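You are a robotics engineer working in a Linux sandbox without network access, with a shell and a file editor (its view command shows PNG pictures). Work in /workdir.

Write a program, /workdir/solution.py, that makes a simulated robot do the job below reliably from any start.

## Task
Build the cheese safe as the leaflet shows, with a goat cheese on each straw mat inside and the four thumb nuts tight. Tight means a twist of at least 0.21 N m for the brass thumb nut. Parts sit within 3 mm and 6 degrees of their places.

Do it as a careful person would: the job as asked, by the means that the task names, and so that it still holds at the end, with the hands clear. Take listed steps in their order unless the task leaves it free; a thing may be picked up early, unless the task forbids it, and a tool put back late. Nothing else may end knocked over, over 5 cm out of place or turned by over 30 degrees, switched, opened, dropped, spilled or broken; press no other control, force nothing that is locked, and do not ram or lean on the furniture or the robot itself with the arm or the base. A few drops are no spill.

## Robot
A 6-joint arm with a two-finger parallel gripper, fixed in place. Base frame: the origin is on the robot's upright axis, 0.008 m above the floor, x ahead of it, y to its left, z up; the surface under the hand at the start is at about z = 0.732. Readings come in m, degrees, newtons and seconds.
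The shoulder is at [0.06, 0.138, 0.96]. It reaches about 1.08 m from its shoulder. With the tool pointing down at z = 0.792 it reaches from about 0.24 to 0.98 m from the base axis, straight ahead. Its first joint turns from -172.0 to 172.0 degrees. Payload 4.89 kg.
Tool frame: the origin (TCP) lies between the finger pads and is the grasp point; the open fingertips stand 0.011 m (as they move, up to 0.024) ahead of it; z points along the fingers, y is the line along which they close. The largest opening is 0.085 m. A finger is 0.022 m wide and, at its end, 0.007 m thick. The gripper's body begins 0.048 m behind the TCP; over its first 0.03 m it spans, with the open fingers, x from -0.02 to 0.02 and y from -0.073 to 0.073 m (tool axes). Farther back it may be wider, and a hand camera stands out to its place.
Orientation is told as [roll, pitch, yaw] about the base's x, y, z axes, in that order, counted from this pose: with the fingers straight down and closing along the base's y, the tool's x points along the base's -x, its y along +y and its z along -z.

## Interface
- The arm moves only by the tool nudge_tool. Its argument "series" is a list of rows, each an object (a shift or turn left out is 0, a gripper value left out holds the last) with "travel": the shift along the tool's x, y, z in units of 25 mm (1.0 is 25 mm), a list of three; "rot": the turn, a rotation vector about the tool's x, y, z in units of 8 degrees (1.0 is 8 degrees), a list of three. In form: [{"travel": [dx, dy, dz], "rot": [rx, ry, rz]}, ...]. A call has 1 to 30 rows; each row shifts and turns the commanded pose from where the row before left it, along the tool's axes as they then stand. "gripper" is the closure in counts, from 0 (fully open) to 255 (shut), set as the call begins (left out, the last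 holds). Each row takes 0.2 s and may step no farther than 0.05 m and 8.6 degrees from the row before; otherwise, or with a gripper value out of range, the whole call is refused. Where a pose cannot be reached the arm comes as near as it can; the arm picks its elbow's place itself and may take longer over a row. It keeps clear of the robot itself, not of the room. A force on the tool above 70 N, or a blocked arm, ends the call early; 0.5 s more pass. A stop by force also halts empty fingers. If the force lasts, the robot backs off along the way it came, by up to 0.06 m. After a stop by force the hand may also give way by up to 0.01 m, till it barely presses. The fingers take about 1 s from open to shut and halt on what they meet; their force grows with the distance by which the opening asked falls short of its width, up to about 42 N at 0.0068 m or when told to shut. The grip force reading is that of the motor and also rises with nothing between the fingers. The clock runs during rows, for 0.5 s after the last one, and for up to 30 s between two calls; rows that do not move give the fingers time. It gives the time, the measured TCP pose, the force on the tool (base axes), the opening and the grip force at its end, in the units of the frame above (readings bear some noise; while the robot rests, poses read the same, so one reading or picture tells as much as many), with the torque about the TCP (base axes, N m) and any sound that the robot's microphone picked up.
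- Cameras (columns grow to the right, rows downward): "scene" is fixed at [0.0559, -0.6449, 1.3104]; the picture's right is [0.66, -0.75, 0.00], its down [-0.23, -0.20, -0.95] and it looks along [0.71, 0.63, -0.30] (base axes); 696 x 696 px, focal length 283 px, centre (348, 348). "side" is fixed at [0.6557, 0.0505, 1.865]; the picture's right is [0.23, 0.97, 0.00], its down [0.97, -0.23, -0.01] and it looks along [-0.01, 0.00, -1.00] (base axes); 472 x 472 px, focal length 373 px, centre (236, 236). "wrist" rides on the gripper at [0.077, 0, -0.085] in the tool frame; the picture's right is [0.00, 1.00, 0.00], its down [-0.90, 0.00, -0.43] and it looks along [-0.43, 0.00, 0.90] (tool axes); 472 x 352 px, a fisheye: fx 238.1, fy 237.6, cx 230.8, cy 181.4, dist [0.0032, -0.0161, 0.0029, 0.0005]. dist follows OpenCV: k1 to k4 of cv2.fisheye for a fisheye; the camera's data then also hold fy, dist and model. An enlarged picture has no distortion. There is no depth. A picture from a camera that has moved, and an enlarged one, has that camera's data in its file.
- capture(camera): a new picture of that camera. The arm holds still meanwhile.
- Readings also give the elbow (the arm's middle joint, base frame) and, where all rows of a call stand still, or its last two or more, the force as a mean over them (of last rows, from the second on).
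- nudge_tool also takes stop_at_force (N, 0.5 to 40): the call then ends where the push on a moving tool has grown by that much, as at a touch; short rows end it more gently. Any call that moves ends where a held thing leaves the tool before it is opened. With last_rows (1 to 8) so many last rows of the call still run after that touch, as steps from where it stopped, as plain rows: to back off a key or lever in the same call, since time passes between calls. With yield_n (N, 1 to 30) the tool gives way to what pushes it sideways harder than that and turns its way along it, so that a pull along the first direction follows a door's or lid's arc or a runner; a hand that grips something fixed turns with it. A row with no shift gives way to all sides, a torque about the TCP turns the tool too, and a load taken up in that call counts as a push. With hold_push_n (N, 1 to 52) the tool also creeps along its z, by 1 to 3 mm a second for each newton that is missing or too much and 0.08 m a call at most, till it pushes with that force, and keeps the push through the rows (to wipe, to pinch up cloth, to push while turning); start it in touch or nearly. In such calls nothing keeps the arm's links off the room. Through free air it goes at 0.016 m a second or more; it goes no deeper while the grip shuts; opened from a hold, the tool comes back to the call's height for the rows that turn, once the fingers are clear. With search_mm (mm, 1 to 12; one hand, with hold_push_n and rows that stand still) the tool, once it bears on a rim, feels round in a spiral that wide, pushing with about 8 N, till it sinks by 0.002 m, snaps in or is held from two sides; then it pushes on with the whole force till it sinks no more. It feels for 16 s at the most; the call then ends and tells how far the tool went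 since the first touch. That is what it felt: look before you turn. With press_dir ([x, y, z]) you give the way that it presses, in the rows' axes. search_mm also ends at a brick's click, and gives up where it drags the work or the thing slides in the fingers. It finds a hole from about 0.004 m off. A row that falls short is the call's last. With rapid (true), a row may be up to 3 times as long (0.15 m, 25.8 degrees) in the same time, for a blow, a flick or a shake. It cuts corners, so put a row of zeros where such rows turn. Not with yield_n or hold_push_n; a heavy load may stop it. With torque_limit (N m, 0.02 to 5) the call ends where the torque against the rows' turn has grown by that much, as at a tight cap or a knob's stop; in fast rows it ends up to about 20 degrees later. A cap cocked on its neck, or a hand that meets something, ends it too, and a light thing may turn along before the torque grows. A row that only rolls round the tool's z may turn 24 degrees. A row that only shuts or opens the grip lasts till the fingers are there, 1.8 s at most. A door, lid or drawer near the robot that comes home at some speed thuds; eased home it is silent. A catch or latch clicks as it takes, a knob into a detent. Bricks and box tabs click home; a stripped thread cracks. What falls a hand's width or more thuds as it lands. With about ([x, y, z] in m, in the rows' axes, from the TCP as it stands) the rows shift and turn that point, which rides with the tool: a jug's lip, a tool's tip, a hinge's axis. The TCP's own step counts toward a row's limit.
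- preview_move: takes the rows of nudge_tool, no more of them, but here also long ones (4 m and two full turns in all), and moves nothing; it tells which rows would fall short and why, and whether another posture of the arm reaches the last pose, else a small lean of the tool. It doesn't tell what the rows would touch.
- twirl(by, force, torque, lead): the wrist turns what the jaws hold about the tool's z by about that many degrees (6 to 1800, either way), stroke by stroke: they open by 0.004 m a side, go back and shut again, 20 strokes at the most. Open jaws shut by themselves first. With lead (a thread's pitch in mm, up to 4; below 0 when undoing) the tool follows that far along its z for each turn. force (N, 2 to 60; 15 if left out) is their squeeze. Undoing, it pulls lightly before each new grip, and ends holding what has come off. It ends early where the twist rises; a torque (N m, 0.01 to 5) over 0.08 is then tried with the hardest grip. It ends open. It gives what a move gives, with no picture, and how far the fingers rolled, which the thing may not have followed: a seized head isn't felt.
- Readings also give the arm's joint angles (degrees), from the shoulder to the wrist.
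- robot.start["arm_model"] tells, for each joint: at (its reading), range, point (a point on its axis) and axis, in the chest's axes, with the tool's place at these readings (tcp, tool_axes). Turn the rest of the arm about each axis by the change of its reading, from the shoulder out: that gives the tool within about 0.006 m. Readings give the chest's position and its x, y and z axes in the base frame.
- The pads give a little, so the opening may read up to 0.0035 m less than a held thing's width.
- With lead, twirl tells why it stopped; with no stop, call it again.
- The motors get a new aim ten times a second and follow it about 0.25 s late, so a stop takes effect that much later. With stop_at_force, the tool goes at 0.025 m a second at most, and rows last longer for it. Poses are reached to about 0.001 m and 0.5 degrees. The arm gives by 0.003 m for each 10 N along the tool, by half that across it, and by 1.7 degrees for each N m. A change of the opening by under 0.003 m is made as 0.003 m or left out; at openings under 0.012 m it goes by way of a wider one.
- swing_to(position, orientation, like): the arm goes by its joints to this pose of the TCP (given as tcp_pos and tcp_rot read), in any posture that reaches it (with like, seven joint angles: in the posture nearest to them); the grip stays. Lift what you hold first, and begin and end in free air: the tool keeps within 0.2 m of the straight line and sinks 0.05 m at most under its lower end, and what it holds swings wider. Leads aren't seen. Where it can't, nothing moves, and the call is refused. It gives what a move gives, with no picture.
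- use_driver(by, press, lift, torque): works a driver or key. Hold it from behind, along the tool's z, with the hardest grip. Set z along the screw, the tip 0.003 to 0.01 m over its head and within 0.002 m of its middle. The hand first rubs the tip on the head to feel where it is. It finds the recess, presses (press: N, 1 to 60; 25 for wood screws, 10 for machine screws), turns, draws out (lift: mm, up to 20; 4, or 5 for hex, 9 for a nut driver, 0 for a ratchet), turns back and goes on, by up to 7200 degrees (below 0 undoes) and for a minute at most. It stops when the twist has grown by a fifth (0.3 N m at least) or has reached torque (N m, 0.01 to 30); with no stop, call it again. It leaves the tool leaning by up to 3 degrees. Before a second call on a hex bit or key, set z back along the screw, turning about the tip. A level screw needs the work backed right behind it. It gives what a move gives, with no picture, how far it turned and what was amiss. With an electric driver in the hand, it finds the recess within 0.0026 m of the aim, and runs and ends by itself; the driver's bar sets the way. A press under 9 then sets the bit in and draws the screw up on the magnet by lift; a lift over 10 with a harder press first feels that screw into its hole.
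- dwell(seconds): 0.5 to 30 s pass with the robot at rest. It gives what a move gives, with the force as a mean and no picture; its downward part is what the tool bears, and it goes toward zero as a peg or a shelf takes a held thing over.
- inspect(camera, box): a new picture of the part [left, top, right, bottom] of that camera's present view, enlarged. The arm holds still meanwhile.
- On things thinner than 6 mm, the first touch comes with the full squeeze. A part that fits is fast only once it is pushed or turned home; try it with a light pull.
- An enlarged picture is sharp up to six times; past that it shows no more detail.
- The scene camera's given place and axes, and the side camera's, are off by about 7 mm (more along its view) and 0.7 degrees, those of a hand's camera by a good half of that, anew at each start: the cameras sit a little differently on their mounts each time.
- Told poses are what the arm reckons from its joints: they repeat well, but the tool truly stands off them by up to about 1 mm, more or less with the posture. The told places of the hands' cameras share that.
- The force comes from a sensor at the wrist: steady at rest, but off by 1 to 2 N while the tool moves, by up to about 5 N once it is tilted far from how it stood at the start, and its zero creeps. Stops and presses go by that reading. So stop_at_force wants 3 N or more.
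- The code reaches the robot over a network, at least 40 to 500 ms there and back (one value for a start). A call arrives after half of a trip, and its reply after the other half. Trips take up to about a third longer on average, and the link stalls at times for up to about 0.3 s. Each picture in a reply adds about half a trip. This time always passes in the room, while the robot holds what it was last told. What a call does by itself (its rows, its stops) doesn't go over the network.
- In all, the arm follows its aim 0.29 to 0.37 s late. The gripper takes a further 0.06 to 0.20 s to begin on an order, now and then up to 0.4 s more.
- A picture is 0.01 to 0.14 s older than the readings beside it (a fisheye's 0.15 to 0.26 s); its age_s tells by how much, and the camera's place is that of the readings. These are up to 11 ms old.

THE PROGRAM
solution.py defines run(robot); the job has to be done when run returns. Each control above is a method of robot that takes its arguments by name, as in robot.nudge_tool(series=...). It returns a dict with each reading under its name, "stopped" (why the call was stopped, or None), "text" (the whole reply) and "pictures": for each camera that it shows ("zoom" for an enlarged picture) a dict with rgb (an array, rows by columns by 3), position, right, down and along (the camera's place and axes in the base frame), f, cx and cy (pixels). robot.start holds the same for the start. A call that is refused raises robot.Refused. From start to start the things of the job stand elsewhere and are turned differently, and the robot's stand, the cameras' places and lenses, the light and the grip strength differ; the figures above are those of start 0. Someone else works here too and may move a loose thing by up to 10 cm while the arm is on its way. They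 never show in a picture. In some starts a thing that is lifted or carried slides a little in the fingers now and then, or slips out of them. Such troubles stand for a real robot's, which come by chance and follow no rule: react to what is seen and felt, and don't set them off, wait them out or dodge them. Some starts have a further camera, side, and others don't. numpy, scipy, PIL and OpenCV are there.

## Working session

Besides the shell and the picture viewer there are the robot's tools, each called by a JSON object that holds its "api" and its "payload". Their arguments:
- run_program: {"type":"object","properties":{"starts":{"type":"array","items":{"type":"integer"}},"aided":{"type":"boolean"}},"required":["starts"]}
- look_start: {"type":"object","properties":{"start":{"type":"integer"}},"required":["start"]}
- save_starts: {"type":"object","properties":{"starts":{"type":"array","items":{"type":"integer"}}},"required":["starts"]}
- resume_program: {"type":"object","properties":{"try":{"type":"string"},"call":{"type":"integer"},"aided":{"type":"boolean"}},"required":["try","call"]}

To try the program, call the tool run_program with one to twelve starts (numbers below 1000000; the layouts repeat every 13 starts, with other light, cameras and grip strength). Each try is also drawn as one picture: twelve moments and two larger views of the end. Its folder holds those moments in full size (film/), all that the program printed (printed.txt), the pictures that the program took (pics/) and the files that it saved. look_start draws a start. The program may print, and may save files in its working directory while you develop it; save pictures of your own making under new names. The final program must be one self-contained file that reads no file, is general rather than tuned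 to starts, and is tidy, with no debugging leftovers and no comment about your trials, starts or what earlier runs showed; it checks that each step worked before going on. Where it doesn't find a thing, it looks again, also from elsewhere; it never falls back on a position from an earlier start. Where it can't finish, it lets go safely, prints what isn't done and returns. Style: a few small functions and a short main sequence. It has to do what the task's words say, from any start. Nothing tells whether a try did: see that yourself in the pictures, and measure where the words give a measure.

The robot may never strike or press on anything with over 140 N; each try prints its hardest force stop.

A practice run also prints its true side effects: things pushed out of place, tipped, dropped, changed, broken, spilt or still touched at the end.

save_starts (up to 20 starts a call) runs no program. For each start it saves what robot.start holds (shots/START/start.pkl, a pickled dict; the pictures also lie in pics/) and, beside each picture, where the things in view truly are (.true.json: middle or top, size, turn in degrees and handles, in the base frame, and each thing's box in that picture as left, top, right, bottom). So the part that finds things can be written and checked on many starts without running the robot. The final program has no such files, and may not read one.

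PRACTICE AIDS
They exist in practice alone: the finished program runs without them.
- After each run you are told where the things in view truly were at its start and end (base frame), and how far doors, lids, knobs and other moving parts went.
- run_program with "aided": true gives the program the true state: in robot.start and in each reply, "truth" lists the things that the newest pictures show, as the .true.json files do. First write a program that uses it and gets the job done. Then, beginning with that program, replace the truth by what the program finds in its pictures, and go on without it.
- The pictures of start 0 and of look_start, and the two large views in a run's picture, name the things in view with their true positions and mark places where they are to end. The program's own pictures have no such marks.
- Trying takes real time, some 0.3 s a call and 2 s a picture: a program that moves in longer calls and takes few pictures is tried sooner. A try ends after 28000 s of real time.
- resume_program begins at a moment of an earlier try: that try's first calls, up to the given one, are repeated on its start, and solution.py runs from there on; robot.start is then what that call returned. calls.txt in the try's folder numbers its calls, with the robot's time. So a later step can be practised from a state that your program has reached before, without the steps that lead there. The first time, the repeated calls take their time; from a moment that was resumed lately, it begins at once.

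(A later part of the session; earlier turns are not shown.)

```bash
cd /workdir && cat src/c_camera.py src/d_spot.py
```

```text
# ---------------------------------------------------------------- the camera

class View:
    """One enlarged picture, with the hand as it stood."""

    def __init__(self, picture, mount, tool, opening):
        self.rgb = picture["rgb"].astype(np.float32)
        self.focal = picture["f"]
        self.centre = np.array([picture["cx"], picture["cy"]]) - 0.5
        self.told = camera_frame(picture)
        self.pose = self.told @ mount
        self.tool, self.opening = tool, opening
        self.clear = np.pad(np.ones(np.array(self.rgb.shape[:2]) - 8, np.uint8), 4)

    def project(self, points):
        local = (points - self.pose[:3, 3]) @ self.pose[:3, :3]
        return self.focal * local[..., :2] / np.maximum(local[..., 2:], 1e-3) + self.centre

    def cover(self, corners):
        """Leaves out what a box hides."""
        hull = cv2.convexHull(self.project(corners).clip(-2e4, 2e4).astype(np.int32))
        cv2.polylines(cv2.fillConvexPoly(self.clear, hull, 0), [hull], True, 0, 16)

    def shows(self, points):
        """Which points lie in the picture and not behind the hand."""
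        pixels = self.project(points).clip(0, np.array(self.clear.shape[::-1]) - 1).astype(int)
        seen = self.clear[pixels[..., 1], pixels[..., 0]] > 0
        eye, local = apply(inv(self.tool), self.pose[:3, 3]), apply(inv(self.tool), points)
        tip, pad = fingertip(self.opening) + 0.001, self.opening / 2 + 0.001
        for x, inner, outer, end in ((0.011, pad, pad + 0.012, tip), (0.0, pad, pad + 0.012, tip),
                                     (-0.011, pad - 0.002, pad + 0.012, tip),
                                     (0.018, pad, 0.075, tip - 0.036), (0.03, 0.0, 0.075, -0.046)):
            share = (eye[0] - x) / np.maximum(eye[0] - local[..., 0], 1e-6)
            _, y, z = np.moveaxis(eye + share[..., None] * (local - eye), -1, 0)
            seen &= ~((share < 1) & (abs(y) >= inner) & (abs(y) < outer) & (z < end))
        return seen

    def sample(self, pixels):
        return cv2.remap(self.rgb, pixels.astype(np.float32), None, cv2.INTER_LINEAR,
                         borderMode=cv2.BORDER_REPLICATE)

    def edges_near(self, points, tangents, reach):
        """Seeks an edge across each tangent: gives its pixel, its normal and its strength."""
        pixels = self.project(points)
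        along = unit(self.project(points + 1e-4 * tangents) - pixels)
        normal = np.c_[-along[:, 1], along[:, 0]]
        steps = np.arange(-reach - 1, reach + 1.01, 0.5)
        lanes = pixels[:, None] + steps[:, None] * normal[:, None]
        profile = np.mean([self.sample(lanes + k * along[:, None]) for k in (-1.5, 0, 1.5)], 0)
        slope = 2 * norm(ndimage.gaussian_filter1d(profile, 1.6, 1, 1, mode="nearest"), axis=2)
        before, at, after = slope[:, :-2], slope[:, 1:-1], slope[:, 2:]
        peaks = at * ((at >= before) & (at > after))
        best = np.argmax(np.sqrt(peaks) * np.exp(-0.5 * (steps[1:-1] / reach) ** 2), axis=1)
        pick = np.arange(len(best)), best
        fine = 0.25 * (before - after)[pick] / np.minimum((before - 2 * at + after)[pick], -1e-6)
        offset = steps[best + 1] + np.clip(fine, -0.25, 0.25)
        return pixels + offset[:, None] * normal, normal, peaks[pick]


def camera_frame(picture):
    pose = frame(*picture["position"])
    axes = np.c_[picture["right"], picture["down"], picture["along"]]
    pose[:3, :3] = Rotation.from_matrix(axes).as_matrix()
    return pose


class Camera:
    """The wrist camera, with the error of its mount and the length of a kit millimetre."""

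    def __init__(self, arm):
        self.arm = arm
        self.lens = arm.robot.start["pictures"]["wrist"]
        self.on_tool = inv(arm.pose) @ camera_frame(self.lens)
        self.mount = np.eye(4)
        self.mm = 0.001

    def snap(self, point, radius):
        """An enlarged picture of a ball of space."""
        x, y, z = apply(inv(self.arm.pose @ self.on_tool @ self.mount), point)
        lens = self.lens
        middle = lens["f"] * np.arctan2(np.hypot(x, y), z) * unit(np.array([x, y]))
        size = np.array(lens["rgb"].shape[1::-1])
        middle = np.clip(middle + [lens["cx"], lens["cy"]], 0, size)
        half = max(35.0, lens["f"] * np.arctan(radius / norm([x, y, z])))
        box = np.clip([middle - half, middle + half], 0, size).astype(int).ravel().tolist()
        picture = self.arm.robot.inspect(camera="wrist", box=box)["pictures"]["zoom"]
        return View(picture, self.mount, self.arm.pose, self.arm.opening)

    def stance(self, point, distance, roll=0.0, ahead=5.0, aside=0.0, axis=-UP):
        """A tool pose that shows a point so many degrees ahead of and beside the tool's axis."""
        ray = unit(np.array([-np.tan(np.radians(ahead)), np.tan(np.radians(aside)), 1.0]))
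        back = self.on_tool[:3, 3] + distance * ray
        return within_reach(tool_pose(point, axis, roll) @ frame(*-back), np.asarray(point))

    def fit(self, views, outline, pose, spread, reach=4.0, axes=None):
        """Fits an outline to the views. Gives its pose and the share of it that lies on edges.

        spread tells how far off the pose may be along (mm) and about (degrees) the given
        axes, or its own.
        Seven more values free the kit's size (percent) and the camera's mount, which are kept.
        reach (mm) is how far from the outline edges are sought at first.
        """
        units = np.r_[[1e-3] * 3, [np.pi / 180] * 3, 0.01, [1e-3] * 3, [np.pi / 180] * 3]
        scale = np.diag(units)[:, :len(spread)] * spread
        values = np.zeros(len(spread))
        axes = pose if axes is None else axes
        local = inv(axes) @ pose

        def state(v):
            x = scale @ v
            return (axes @ twist(x[:3], x[3:6]) @ local, self.mm * (1 + x[6]),
                    self.mount @ twist(x[7:10], x[10:]))

        for share in (1.0, 0.7, 0.5, 0.3, 0.15, 0.0, 0.0):
            states = [state(values + d) for d in np.r_[1e-3 * np.eye(len(values)), [0 * values]]]
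            found = [edge_errors(view, outline, states, share * reach / 1000) for view in views]
            errors, slopes, strength, widths = (np.concatenate(part) for part in zip(*found))
            change = np.zeros(len(values))
            for _ in range(6):
                left = errors + slopes @ change
                weight = np.clip(strength / 12 - 0.2, 0, 1) / (widths ** 2 / 9 + left ** 2)
                weighted = slopes.T * weight
                change = -np.linalg.solve(weighted @ slopes + np.eye(len(values)),
                                          weighted @ errors + values)
            values += change
        pose, self.mm, self.mount = state(values)
        on_edge = (abs(left) < 0.6 * widths) & (strength > 3.5)
        return pose, on_edge.sum() / max(len(on_edge), 20 * len(views))

    def best_fit(self, views, outline, guesses, *options, enough=0.82):
        """Fits from one guess after another until the fit is good. Gives the best."""
        best = None, -1.0
        for guess in guesses:
            best = max(best, self.fit(views, outline, guess, *options), key=lambda fit: fit[1])
            if best[1] > enough:
                break
        return best

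    def likeness(self, views, outline, pose):
        """How well an outline suits all views but the worst, if each may be a little off."""
        qualities = [self.fit([view], outline, pose, (1, 1, 1, 0.1, 0.1, 0.1), 1)[1] for view in views]
        return np.mean(sorted(qualities)[1:])


def edge_errors(view, outline, states, reach):
    """How many pixels the outline is off the edges in the last state, and how that changes
    toward each other state; also the edges' strengths and the width that was searched."""
    pose, mm, mount = states[-1]
    view.pose = view.told @ mount
    edges = outline(apply(inv(pose), view.pose[:3, 3]) / mm)
    points = apply(pose, edges[:, :3] * mm)
    width = max(2.0, max(reach, 0.0005) * view.focal / gap(view.pose, pose))
    found, normal, strength = view.edges_near(points, edges[:, 3:] @ pose[:3, :3].T, width)
    errors = []
    for pose, mm, mount in states:
        view.pose = view.told @ mount
        errors.append(((view.project(apply(pose, edges[:, :3] * mm)) - found) * normal).sum(1))
    seen = view.shows(points)
    errors = np.array(errors)[:, seen]
    return errors[-1], (errors[:-1] - errors[-1]).T * 1e3, strength[seen], np.full(seen.sum(), width)


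# ---------------------------------------------------------------- finding things in a picture

def slopes_from_above(view, points, tint):
    """Which way a view grows lighter in a tint, at each point of a level grid."""
    shade = view.sample(view.project(points)) @ np.float32(tint)
    slope = np.dstack([ndimage.gaussian_filter(shade, 1.0, order) for order in ((0, 1), (1, 0))])
    return slope / (norm(slope, axis=2, keepdims=True) + 4) * view.shows(points)[..., None]


def stamp(edges, yaw):
    """The slopes that an outline (in pixels) makes when it is turned by so many degrees."""
    turn = frame(yaw=yaw)
    half = int(norm(edges[:, :2], axis=1).max()) + 2
    columns, rows, _ = np.rint(apply(turn, edges[:, :3]) + half).astype(int).T
    image = np.zeros((2 * half + 1, 2 * half + 1, 2), np.float32)
    np.add.at(image, (rows, columns), apply(turn, np.cross(UP, edges[:, 3:]))[:, :2] / len(edges))
    return image


def weakest_side(slopes, edges, pose):
    """How well the slopes agree with the worst of the four sides of an outline, up to 1."""
    columns, rows, _ = apply(pose, edges[:, :3]).T
    found = [ndimage.map_coordinates(slopes[..., k], [rows, columns], order=1) for k in (0, 1)]
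    agreement = (pose[:2, :3] @ np.cross(UP, edges[:, 3:]).T * found).sum(0)
    weights = np.maximum(0, np.c_[edges[:, 3:5], -edges[:, 3:5]])
    return (agreement @ weights / weights.sum(0)).min()


def likenesses(view, kind, centre, radius, mm):
    """Level poses round a centre at which a view looks like the top of a kind of part."""
    pixel = 5.0 if kind is SLATE else 1.0 + kind.size[1] // 50
    edges = kind.outline(1e3 * UP) / ([pixel] * 3 + [1] * 3)
    steps = np.arange(-radius, radius, pixel * mm)
    points = centre + np.dstack(np.meshgrid(steps, steps, [0.0]))
    slopes = slopes_from_above(view, points + np.median(edges[:, 2]) * pixel * mm * UP, kind.tint)
    yaws = np.arange(0, kind.symmetry, 260 * pixel / kind.size[0]) if kind.symmetry > 30 else [0]
    score, best = np.zeros((2, len(steps), len(steps)), np.float32)
    for yaw in yaws:
        fits = sum(cv2.filter2D(slopes[..., k], -1, stamp(edges, yaw)[..., k],
                                borderType=cv2.BORDER_CONSTANT) for k in (0, 1))
        best[fits > score] = yaw
        score = np.maximum(score, fits)
    for row, column in np.argwhere((score == ndimage.maximum_filter(score, 21)) & (score > 0.45)):
        yaw = best[row, column]
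        likeness = weakest_side(slopes, edges, frame(column, row, yaw=yaw))
        if likeness > 0.45:
            yield frame(*points[row, column], yaw=yaw), likeness


# ---------------------------------------------------------------- finding a part that has fallen

FACE_DOWN = Rotation.create_group("O")


def grain(view, blur):
    """The way that edges run near each pixel, as a complex number of twice their angle."""
    down, right = (ndimage.gaussian_filter(view.rgb, (1, 1, 0), order)
                   for order in ((1, 0, 0), (0, 1, 0)))
    ways = ((down - 1j * right) ** 2).sum(2)
    ways = ndimage.gaussian_filter(ways / (abs(ways) + 40), blur)
    return ways / (abs(ways) + 0.4 / (1 + blur / 2)) * view.clear


def brassiness(view, size):
    """How much yellower than its surroundings a spot of so many pixels is, at each pixel."""
    yellow, blue = view.rgb[..., :2].min(2), view.rgb[..., 2]
    share = (yellow - blue) / (yellow + blue + 40)
    spots = ndimage.gaussian_filter(share, size / 5) - ndimage.gaussian_filter(share, size)
    return np.maximum(spots, 0) * view.clear


def look_up(image, pixels):
    pixels = np.rint(pixels).clip(0, np.array(image.shape[::-1]) - 1).astype(int)
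    return image[pixels[..., 1], pixels[..., 0]]


def agreement(view, ways, outline, poses, mm):
    """How well an outline follows a view's grain in each of many poses that are turned alike."""
    edges = outline(apply(inv(poses[0]), view.pose[:3, 3]) / mm)
    edges = edges[np.linspace(0, len(edges) - 1, 36).astype(int)] * mm
    starts, ends = (view.project(points @ poses[:, :3, :3].swapaxes(1, 2) + poses[:, None, :3, 3])
                    for points in (edges[:, :3], edges[:, :3] + edges[:, 3:]))
    return (look_up(ways, starts) * (unit(ends - starts) @ [1, -1j]) ** 2).real.mean(1)


def resting_poses(kind, centre, mm, chance, count=300):
    """Random poses, all turned alike, in which a part might rest round a point of the table."""
    turn = Rotation.random(random_state=chance)
    if chance.random() < 0.5:
        turn = Rotation.from_euler("z", chance.uniform(0, 7)) * FACE_DOWN[chance.integers(24)]
    pose, size = twist(centre, turn.as_rotvec()), np.array(kind.size) * mm
    if pose[2, 2] < 0 and not kind.flip:
        pose = pose @ frame(roll=180)
    pose = raised(pose @ frame(z=size[2] / 2), abs(pose[2, :3]) @ size / 2.2)
    poses = np.tile(pose, (count, 1, 1))
    poses[1:, :2, 3] += chance.normal(0, 0.09, (count - 1, 2))
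    poses[:, 2, 3] += chance.choice([0, 0, SLAB, SLAB + ROOF_TOP], count) * mm
    poses[:, 2, 3] += chance.exponential(size.max() / 8, count)
    return poses


def jostled(kind, pose, reach, mm, chance, count=60):
    """The pose, and random ones in which the part's edges lie about so far from there."""
    size = np.array(kind.size) * mm
    levers = np.sqrt(size @ size - size ** 2) / 2.5
    shifts, turns = chance.normal(0, reach, (2, count, 3)) * np.linspace([0], [1], count)
    steps = np.tile(np.eye(4), (count, 1, 1))
    steps[:, :3, 3], steps[:, :3, :3] = shifts, Rotation.from_rotvec(turns / levers).as_matrix()
    return pose @ frame(z=-size[2] / 2) @ steps @ frame(z=size[2] / 2)


def fallen_parts(views, kind, centre, known, mm):
    """The likeliest places of a part that lies anyhow round a centre and is not a known one.

    Many random poses climb toward the views' edges, which are blurred less and less."""
    chance, ranges = np.random.default_rng(0), ranger(known, mm)
    pixel = norm(views[0].pose[:3, 3] - centre) / views[0].focal
    for view, part in product(views, known):
        if part.kind is NUT:
            view.cover(part.corners(mm))
    brass = [brassiness(view, kind.size[0] * mm / pixel) for view in views if kind is NUT]

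    def best_of(poses):
        scores = np.mean([agreement(view, ways, kind.outline, poses, mm)
                          for view, ways in zip(views, grains)], axis=0)
        middles = poses[:, :3, 3] - kind.size[2] * mm / 2 * poses[:, :3, 2]
        scores += sum(look_up(spots, view.project(middles)) for view, spots in zip(views, brass))
        scores[(ranges(middles) < 0.003).any(0)] = 0
        return scores.max(), poses[scores.argmax()]

    batches = (resting_poses(kind, centre, mm, chance) for _ in range(1500))
    for keep, share in zip(np.geomspace(300, 20, 20), np.geomspace(1.0, 0.12, 20)):
        reach = share * 0.0006 * np.sqrt(max(kind.size))
        grains = [grain(view, reach / pixel) for view in views]
        best = sorted(map(best_of, batches), key=lambda found: -found[0])[:int(keep)]
        batches = [jostled(kind, pose, 1.3 * reach, mm, chance) for _, pose in best]
    parts = []
    for part in (Part(kind, pose, astray=True) for score, pose in best if score > 0.3):
        if all(norm(part.middle(mm) - other.middle(mm)) > 0.02 for other in parts):
            parts.append(part)
    LOG('  fallen', kind.name, ['%.2f' % score for score, _ in best[::4]], [_f(p.pose) for p in parts[:3]])
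    return parts[:3]
```

```bash
cd /workdir && cat src/e_bench.py
```

```text
# ---------------------------------------------------------------- what stands where

WORK_AREA = np.array([0.65, 0.15, 0.755])
SURVEY = (0.1, -0.3), (-0.15, -0.3), (-0.15, 0.0), (0.1, 0.0), (0.1, 0.3), (-0.15, 0.3)
ALL_ROUND = ((0, 0, 0, 0), (90, 18, 0, 0), (90, -18, 0, 0), (0, 0, 0.2, 0.5), (0, 0, 0.65, 0),
             (0, 0, 0.2, -0.5), (-90, -18, 0, 0), (-90, 18, 0, 0))

# How far off a pose may be before a fit, as Camera.fit takes it.
UNCALIBRATED = 8, 8, 15, 0.1, 0.1, 3, 5, 4, 4, 4, 0.5, 0.5, 0.5
SHIFTED = 4, 4, 0.01, 0.001, 0.001, 0.3
SLID = 4, 4, 0.01, 0.001, 0.001, 4
LEVEL = 4, 4, 1, 0.1, 0.1, 4
ANYHOW = 4, 4, 4, 4, 4, 4
IN_HAND = 0.15, 0.7, 3, 0.7, 4, 1
PICKED_UP = 1.5, 0.7, 3, 0.7, 4, 1


def same_spot(a, b, mm):
    return a.kind is b.kind and norm((a.middle(mm) - b.middle(mm))[:2]) < 0.02


def level_motion(before, after):
    """The level shift and turn that take the places of some poses to those of others."""
    a, b = (np.array([complex(*pose[:2, 3]) for pose in poses]) for poses in (before, after))
    yaw = np.angle(np.vdot(a - a.mean(), b - b.mean()), deg=True)
    return frame(b.mean().real, b.mean().imag, yaw=yaw) @ frame(-a.mean().real, -a.mean().imag)


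class Bench:
    """Looks at the table and keeps track of the base and of the loose and the fitted parts."""

    def __init__(self, arm):
        self.arm, self.camera = arm, Camera(arm)
        self.base = frame(*WORK_AREA)
        self.laid_out = []  # the parts as they were seen before they were taken
        self.loose = []
        self.done = []      # the seats that are filled
        self.held = None    # a Part, with its pose in the tool's frame
        self.failed_grips = []
        self.awkward = []   # a part for each try to take one that came to nothing

    @property
    def mm(self):
        return self.camera.mm

    def on_base(self, x, y, z, yaw=0.0):
        return self.base @ frame(*np.array([x, y, z]) * self.mm, yaw=yaw)

    def table(self):
        return self.on_base(0, 0, -SLAB)[2, 3]

    def radius(self, kind):
        """How much of the room a close picture of a part should take in."""
        return 0.6 * max(kind.size[:2] if kind is ROD else kind.size) * self.mm + 0.015

    def on_the_work(self, part):
        """Whether a loose part lies on the base or leans over it."""
        points = np.r_[part.corners(self.mm), [part.middle(self.mm)]]
        over = abs(apply(inv(self.base), points))[:, :2] < np.array(BASE.size[:2]) * self.mm / 2
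        return part.astray and over.all(1).any()

    def fitted(self):
        return [Part(seat.kind, self.on_base(*seat.place)) for seat in self.done]

    def obstacles(self):
        parts, slot_top = self.loose + self.fitted(), SLOT.size[2] - RACK_FLOOR - PANEL_HEIGHT
        return (parts + [Part(BASE, self.base)]
                + [Part(ROD, self.on_base(*rod, ROD_TOP)) for rod in RODS]
                + [Part(HANDLE, raised(part.pose, HANDLE.size[2] * self.mm))
                   for part in self.fitted() if part.kind is ROOF]
                + [Part(SLOT, raised(part.pose, slot_top * self.mm))
                   for part in self.laid_out if part.kind in PANELS])

    def ranges(self, but=None):
        return ranger([thing for thing in self.obstacles() if thing is not but], self.mm)

    def tries(self, part):
        return sum(same_spot(part, other, self.mm) for other in self.awkward)

    def free_height(self, poses=(FINGERS_DOWN,)):
        """The height from which the hand and its load pass over everything, turned as in poses."""
        load, hang = self.held.corners(self.mm) if self.held else np.zeros((1, 3)), 0.0
        for pose in poses:
            centres, radii = arm_balls(pose, self.arm.opening)
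            hang = max(hang, *(radii + pose[2, 3] - centres[:, 2]),
                       *(0.1 * norm(load[:, :2], axis=1) - load @ pose[2, :3]))
        return max(thing.top(self.mm) for thing in self.obstacles()) + 0.022 + hang

    def travel(self, goal):
        self.arm.travel(goal, self.free_height(way_between(self.arm.pose, goal, 12)))

    def headroom(self, point):
        """How near the camera may come to a point from above. The leaflet is behind the parts."""
        behind = min(0.3, 1.4 * (point[0] - self.base[0, 3] - 0.08))
        return max(self.free_height(), self.table() + behind) - self.camera.on_tool[2, 3] - point[2]

    def hover(self, point, distance, axis=-UP):
        """Makes the camera look down on a point, as nearly along an axis as the arm allows."""
        distance = max(distance, self.headroom(point)) / -axis[2]
        now = np.clip(posture(self.arm.pose)[1], -150, 150)
        stances = {roll: self.camera.stance(point, distance, roll, ahead=0, axis=axis)
                   for roll in (now, 0, -90, 90, -150, 150)}
        self.travel(stances[min(stances, key=lambda roll: (
            norm(stances[roll][:3, 2] - axis) + abs(roll - now) / 5000))])

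    def views_round(self, point, distance, radius):
        """Pictures of a ball of space from above and from the three sides away from the base."""
        distance, views = max(distance, self.headroom(point) + 0.03), []
        inward = unit((self.base[:3, 3] + [0.02, 0, 0] - point) * [1, 1, 0])
        for lean_in, lean_left in ((0.1, 0.4), (0.4, 0.0), (0.1, -0.4), (-0.05, 0.0)):
            axis = unit(lean_in * inward + lean_left * np.cross(UP, inward) - UP)
            self.hover(point, distance, axis)
            views.append(self.camera.snap(point, radius))
        return views

    def spot(self, view, kind, centre, radius):
        """The parts of a kind that a view shows with their tops at about the centre's height."""
        for guess, likeness in likenesses(view, kind, centre, radius, self.mm):
            pose, quality = self.camera.fit([view], kind.outline, guess, LEVEL)
            LOG('   spot', kind.name, _f(pose), '%.2f %.2f' % (likeness, quality))
            if likeness > 0.6 if kind is SLATE else quality > max(0.66, 0.48 / likeness):
                yield Part(kind, pose)

    def scan(self, point, radius, kinds):
        """Takes a picture and brings the list of the upright parts round a point up to date."""
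        view = self.camera.snap(point, radius)
        others = self.fitted() + [part for part in self.loose if part.astray]
        for kind in kinds:
            top = self.table() + (kind.floor + kind.size[2]) * self.mm
            found = [part for part in self.spot(view, kind, np.r_[point[:2], top], 1.2 * radius)
                     if not any(same_spot(part, other, self.mm) for other in others)]
            self.loose = found + [
                part for part in self.loose if part.kind is not kind or part.astray or
                (norm(part.pose[:2, 3] - point[:2]) > 0.2 * radius
                 and not any(same_spot(part, other, self.mm) for other in found))]
            self.laid_out = [Part(kind, part.pose) for part in found] + [
                home for home in self.laid_out
                if not any(same_spot(home, part, self.mm) for part in found)]

    def survey(self, kinds, spread=1.0):
        for ahead, left in SURVEY:
            point = self.base[:3, 3] + [spread * ahead, spread * left, 0.0]
            self.travel(self.camera.stance(point, 0.42, ahead=10))
            self.scan(point, 0.22, kinds)

    def examine(self, part):
        """Measures a part that lies anyhow, from all round. Tells whether it is really there."""
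        kind, middle = part.kind, part.middle(self.mm)
        views = self.views_round(middle, 0.2 + self.radius(kind), self.radius(kind))
        for view, thing in product(views, self.obstacles()):
            if thing.top(self.mm) > part.top(self.mm) + 0.04:
                view.cover(thing.corners(self.mm))
        guesses = [raised(part.pose, rise * self.mm) @ frame(yaw=yaw) for rise in (0, SLAB / 2, SLAB)
                   for yaw in range(0, 360, 90 if kind is POST else 360)]
        guesses += [
            frame(*middle, pitch=tilt, yaw=yaw) @ frame(z=kind.size[2] * self.mm / 2)
            for tilt in (0, 20, 45, 90, 180) for yaw in range(0, 360 if tilt % 180 else 1, 30)
            if kind.symmetry == ROUND]
        pose, _ = self.camera.best_fit(views, kind.outline, guesses, ANYHOW, enough=1.0)
        poses = [self.camera.fit(views, kind.outline, pose @ end, ANYHOW, 2)[0]
                 for end in either_end(kind, self.mm)]
        qualities = [self.camera.likeness(views, kind.outline, pose) for pose in poses]
        part.pose = poses[np.argmax(qualities)]
        LOG(' examine', kind.name, _f(part.pose), '%.2f' % max(qualities), TRUE(kind, part.pose))
        return max(qualities) > 0.74

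    def search(self, kind, point):
        """Looks round a point for a part of a kind that lies anyhow, and lists it as loose."""
        centre, known = np.r_[point[:2], self.table()], self.loose + self.fitted()
        views = self.views_round(centre + 0.04 * UP, 0.42, 0.2)
        for rank, part in enumerate(fallen_parts(views, kind, centre, known, self.mm)):
            part.pose, quality = self.camera.fit(views, kind.outline, part.pose, ANYHOW)
            LOG('  candidate', _f(part.pose), '%.2f' % quality)
            self.loose.append(part)
            if (quality > (0.58 if rank else 0.4) and self.examine(part)
                    and (ranger(known, self.mm)(part.middle(self.mm)) > 0.002).all()):
                return
            self.loose.remove(part)

    def find(self, kind):
        """A loose part of a kind, freshly seen. Looks ever more widely if none is known."""
        looks = [partial(self.survey, [kind])]
        looks += [partial(self.search, kind, self.base[:2, 3] + [ahead, spread * left])
                  for spread in (1, 1.8) for ahead, left in SURVEY if left or spread == 1]
        for _ in range(len(looks) + 8):
            known = [part for part in self.loose if part.kind is kind]
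            if known:
                part = min(known, key=lambda part: (
                    self.tries(part), not part.astray, norm(part.pose[:3, 3])))
                if part := self.see_again(part):
                    return part
            elif looks:
                looks.pop(0)()
        raise Lost(f"no loose {kind.name} is to be seen")

    def see_again(self, part):
        """The part, if it is still where it was last seen."""
        kind, point = part.kind, part.pose[:3, 3]
        if not part.astray:
            self.hover(point, 0.215 + 0.6 * kind.size[0] * self.mm)
            self.scan(point, 0.12 + 0.3 * kind.size[0] * self.mm, {kind, POST})
            return next((seen for seen in self.loose if same_spot(seen, part, self.mm)), None)
        if self.examine(part):
            return part
        self.loose.remove(part)
        return self.search(kind, point)

    def find_base(self):
        """Finds roughly where the bare base is."""
        for ahead, left in ((0.0, 0.0),) + SURVEY:
            point = self.base[:3, 3] + [ahead, left, 0.0]
            self.travel(self.camera.stance(point, 0.5, ahead=12))
            view = self.camera.snap(point, 0.4)
            guesses = [guess for size in (0.9, 0.95, 1.0, 1.05, 1.1)
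                       for guess in likenesses(view, BASE, point, 0.45, size * self.mm)]
            pose, likeness = max(guesses, key=lambda guess: guess[1], default=(None, 0.0))
            if likeness > 0.6:
                return pose
        raise Lost("the base is not to be seen")

    def measure_base(self):
        """Views the base from all round, for its pose, the kit's size and the camera's mount."""
        for _ in range(3):
            self.base = base = self.find_base()
            middle, views = base[:3, 3], []
            out = unit((middle - SHOULDER) * [1, 1, 0])
            for roll, aside, lean_out, lean_left in ALL_ROUND:
                axis = unit(lean_out * out + lean_left * np.cross(UP, out) - UP)
                self.travel(self.camera.stance(middle, 0.29 / -axis[2], roll, 8, aside, axis))
                views.append(self.camera.snap(middle + 0.03 * UP, 0.14))
            for reach in (16, 4):
                base, quality = self.camera.fit(views, base_outline, base, UNCALIBRATED, reach)
            LOG('base', _f(base), quality, self.camera.mm, _f(self.camera.mount))
            if quality > 0.84:
                self.base = base
                return
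            self.camera.mount, self.camera.mm = np.eye(4), 0.001
        raise Lost("the base could not be measured")

    def sight(self, kind, guess):
        """Measures a part that should be at a pose, from straight above."""
        radius = 0.6 * kind.size[0] * self.mm + 0.015
        self.hover(guess[:3, 3], 0.1 + 1.5 * radius)
        reach = min(2.5, kind.size[0] / 6)
        shifts = sorted(product(0.0015 * reach * np.arange(-2, 3), repeat=2), key=norm)
        pose, quality = self.camera.best_fit(
            [self.camera.snap(guess[:3, 3], radius)], kind.outline,
            [guess @ frame(*shift) for shift in shifts], ANYHOW if kind is ROOF else LEVEL, reach)
        LOG(' sight', kind.name, _f(inv(guess) @ pose), '%.2f' % quality, TRUE(kind, pose))
        return pose, quality

    def track_base(self, corners):
        """Brings the base's pose up to date by the tips of some of its rods."""
        for enough in (0.62, 0.58, 0.54):
            tips = [self.on_base(*RODS[k], ROD_TOP) for k in corners]
            seen, qualities = zip(*[self.sight(ROD, tip) for tip in tips])
            if min(qualities) > enough:
                self.base = level_motion(tips, seen) @ self.base
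                LOG(' track', _f(self.base))
                return
            self.seek_base()
        raise Lost("the rods are not to be seen")

    def seek_base(self):
        """Finds the base anew, by its slab or its roof, in case it has been moved."""
        kind, top = (ROOF, ROOF_TOP) if ROOF_SEAT in self.done else (BASE, 0)
        centre, before = self.on_base(0, 0, -SLAB)[:3, 3], self.on_base(0, 0, top)
        views, guesses = self.views_round(before[:3, 3], 0.42, 0.22), [before]
        for part in fallen_parts(views, kind, centre, [], self.mm):
            moved = inv(before) @ part.pose
            guesses.append(before @ frame(*moved[:2, 3], yaw=(yaw_of(moved) + 90) % 180 - 90))
        pose, quality = self.camera.best_fit(views, kind.outline, guesses, SLID, 6)
        LOG(' seek base', _f(pose), quality)
        if quality > 0.65:
            self.base = pose @ frame(z=-top * self.mm)

    def measure_held(self):
        """Measures how the held part sits in the fingers, in which it may have slid or swung.
        Tells whether it was seen there."""
        kind, tool, corners = self.held.kind, self.arm.pose, self.held.corners(self.mm)
        ends = corners[[np.argmax(corners @ [1, side, side]) for side in (1, -1)]]
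        views = [self.camera.snap(point, 0.045)
                 for point in apply(tool, 0.7 * ends + 0.3 * corners.mean(0))]
        plumb = tool @ frame(pitch=np.degrees(np.arctan2(-tool[2, 0], -tool[2, 2])))
        slips = sorted(product((0, -5, 5), (0, 4, -4, 9, 14, 20), (0, -4, 4, -9, 9)),
                       key=lambda slip: abs(np.array(slip)) @ [5, 1, 1])
        expected = inv(plumb) @ tool @ self.held.pose
        guesses = [plumb @ frame(x / 1000, 0, z / 1000, pitch=pitch) @ expected
                   for x, z, pitch in slips]
        spread = PICKED_UP if self.held.astray else IN_HAND
        pose, quality = self.camera.best_fit(views, kind.outline, guesses, spread, 3, plumb)
        LOG(' in hand', _f(inv(tool) @ pose @ inv(self.held.pose)), '%.2f' % quality)
        if quality > 0.6:
            self.held.pose = inv(tool) @ pose
        return quality > 0.6
```

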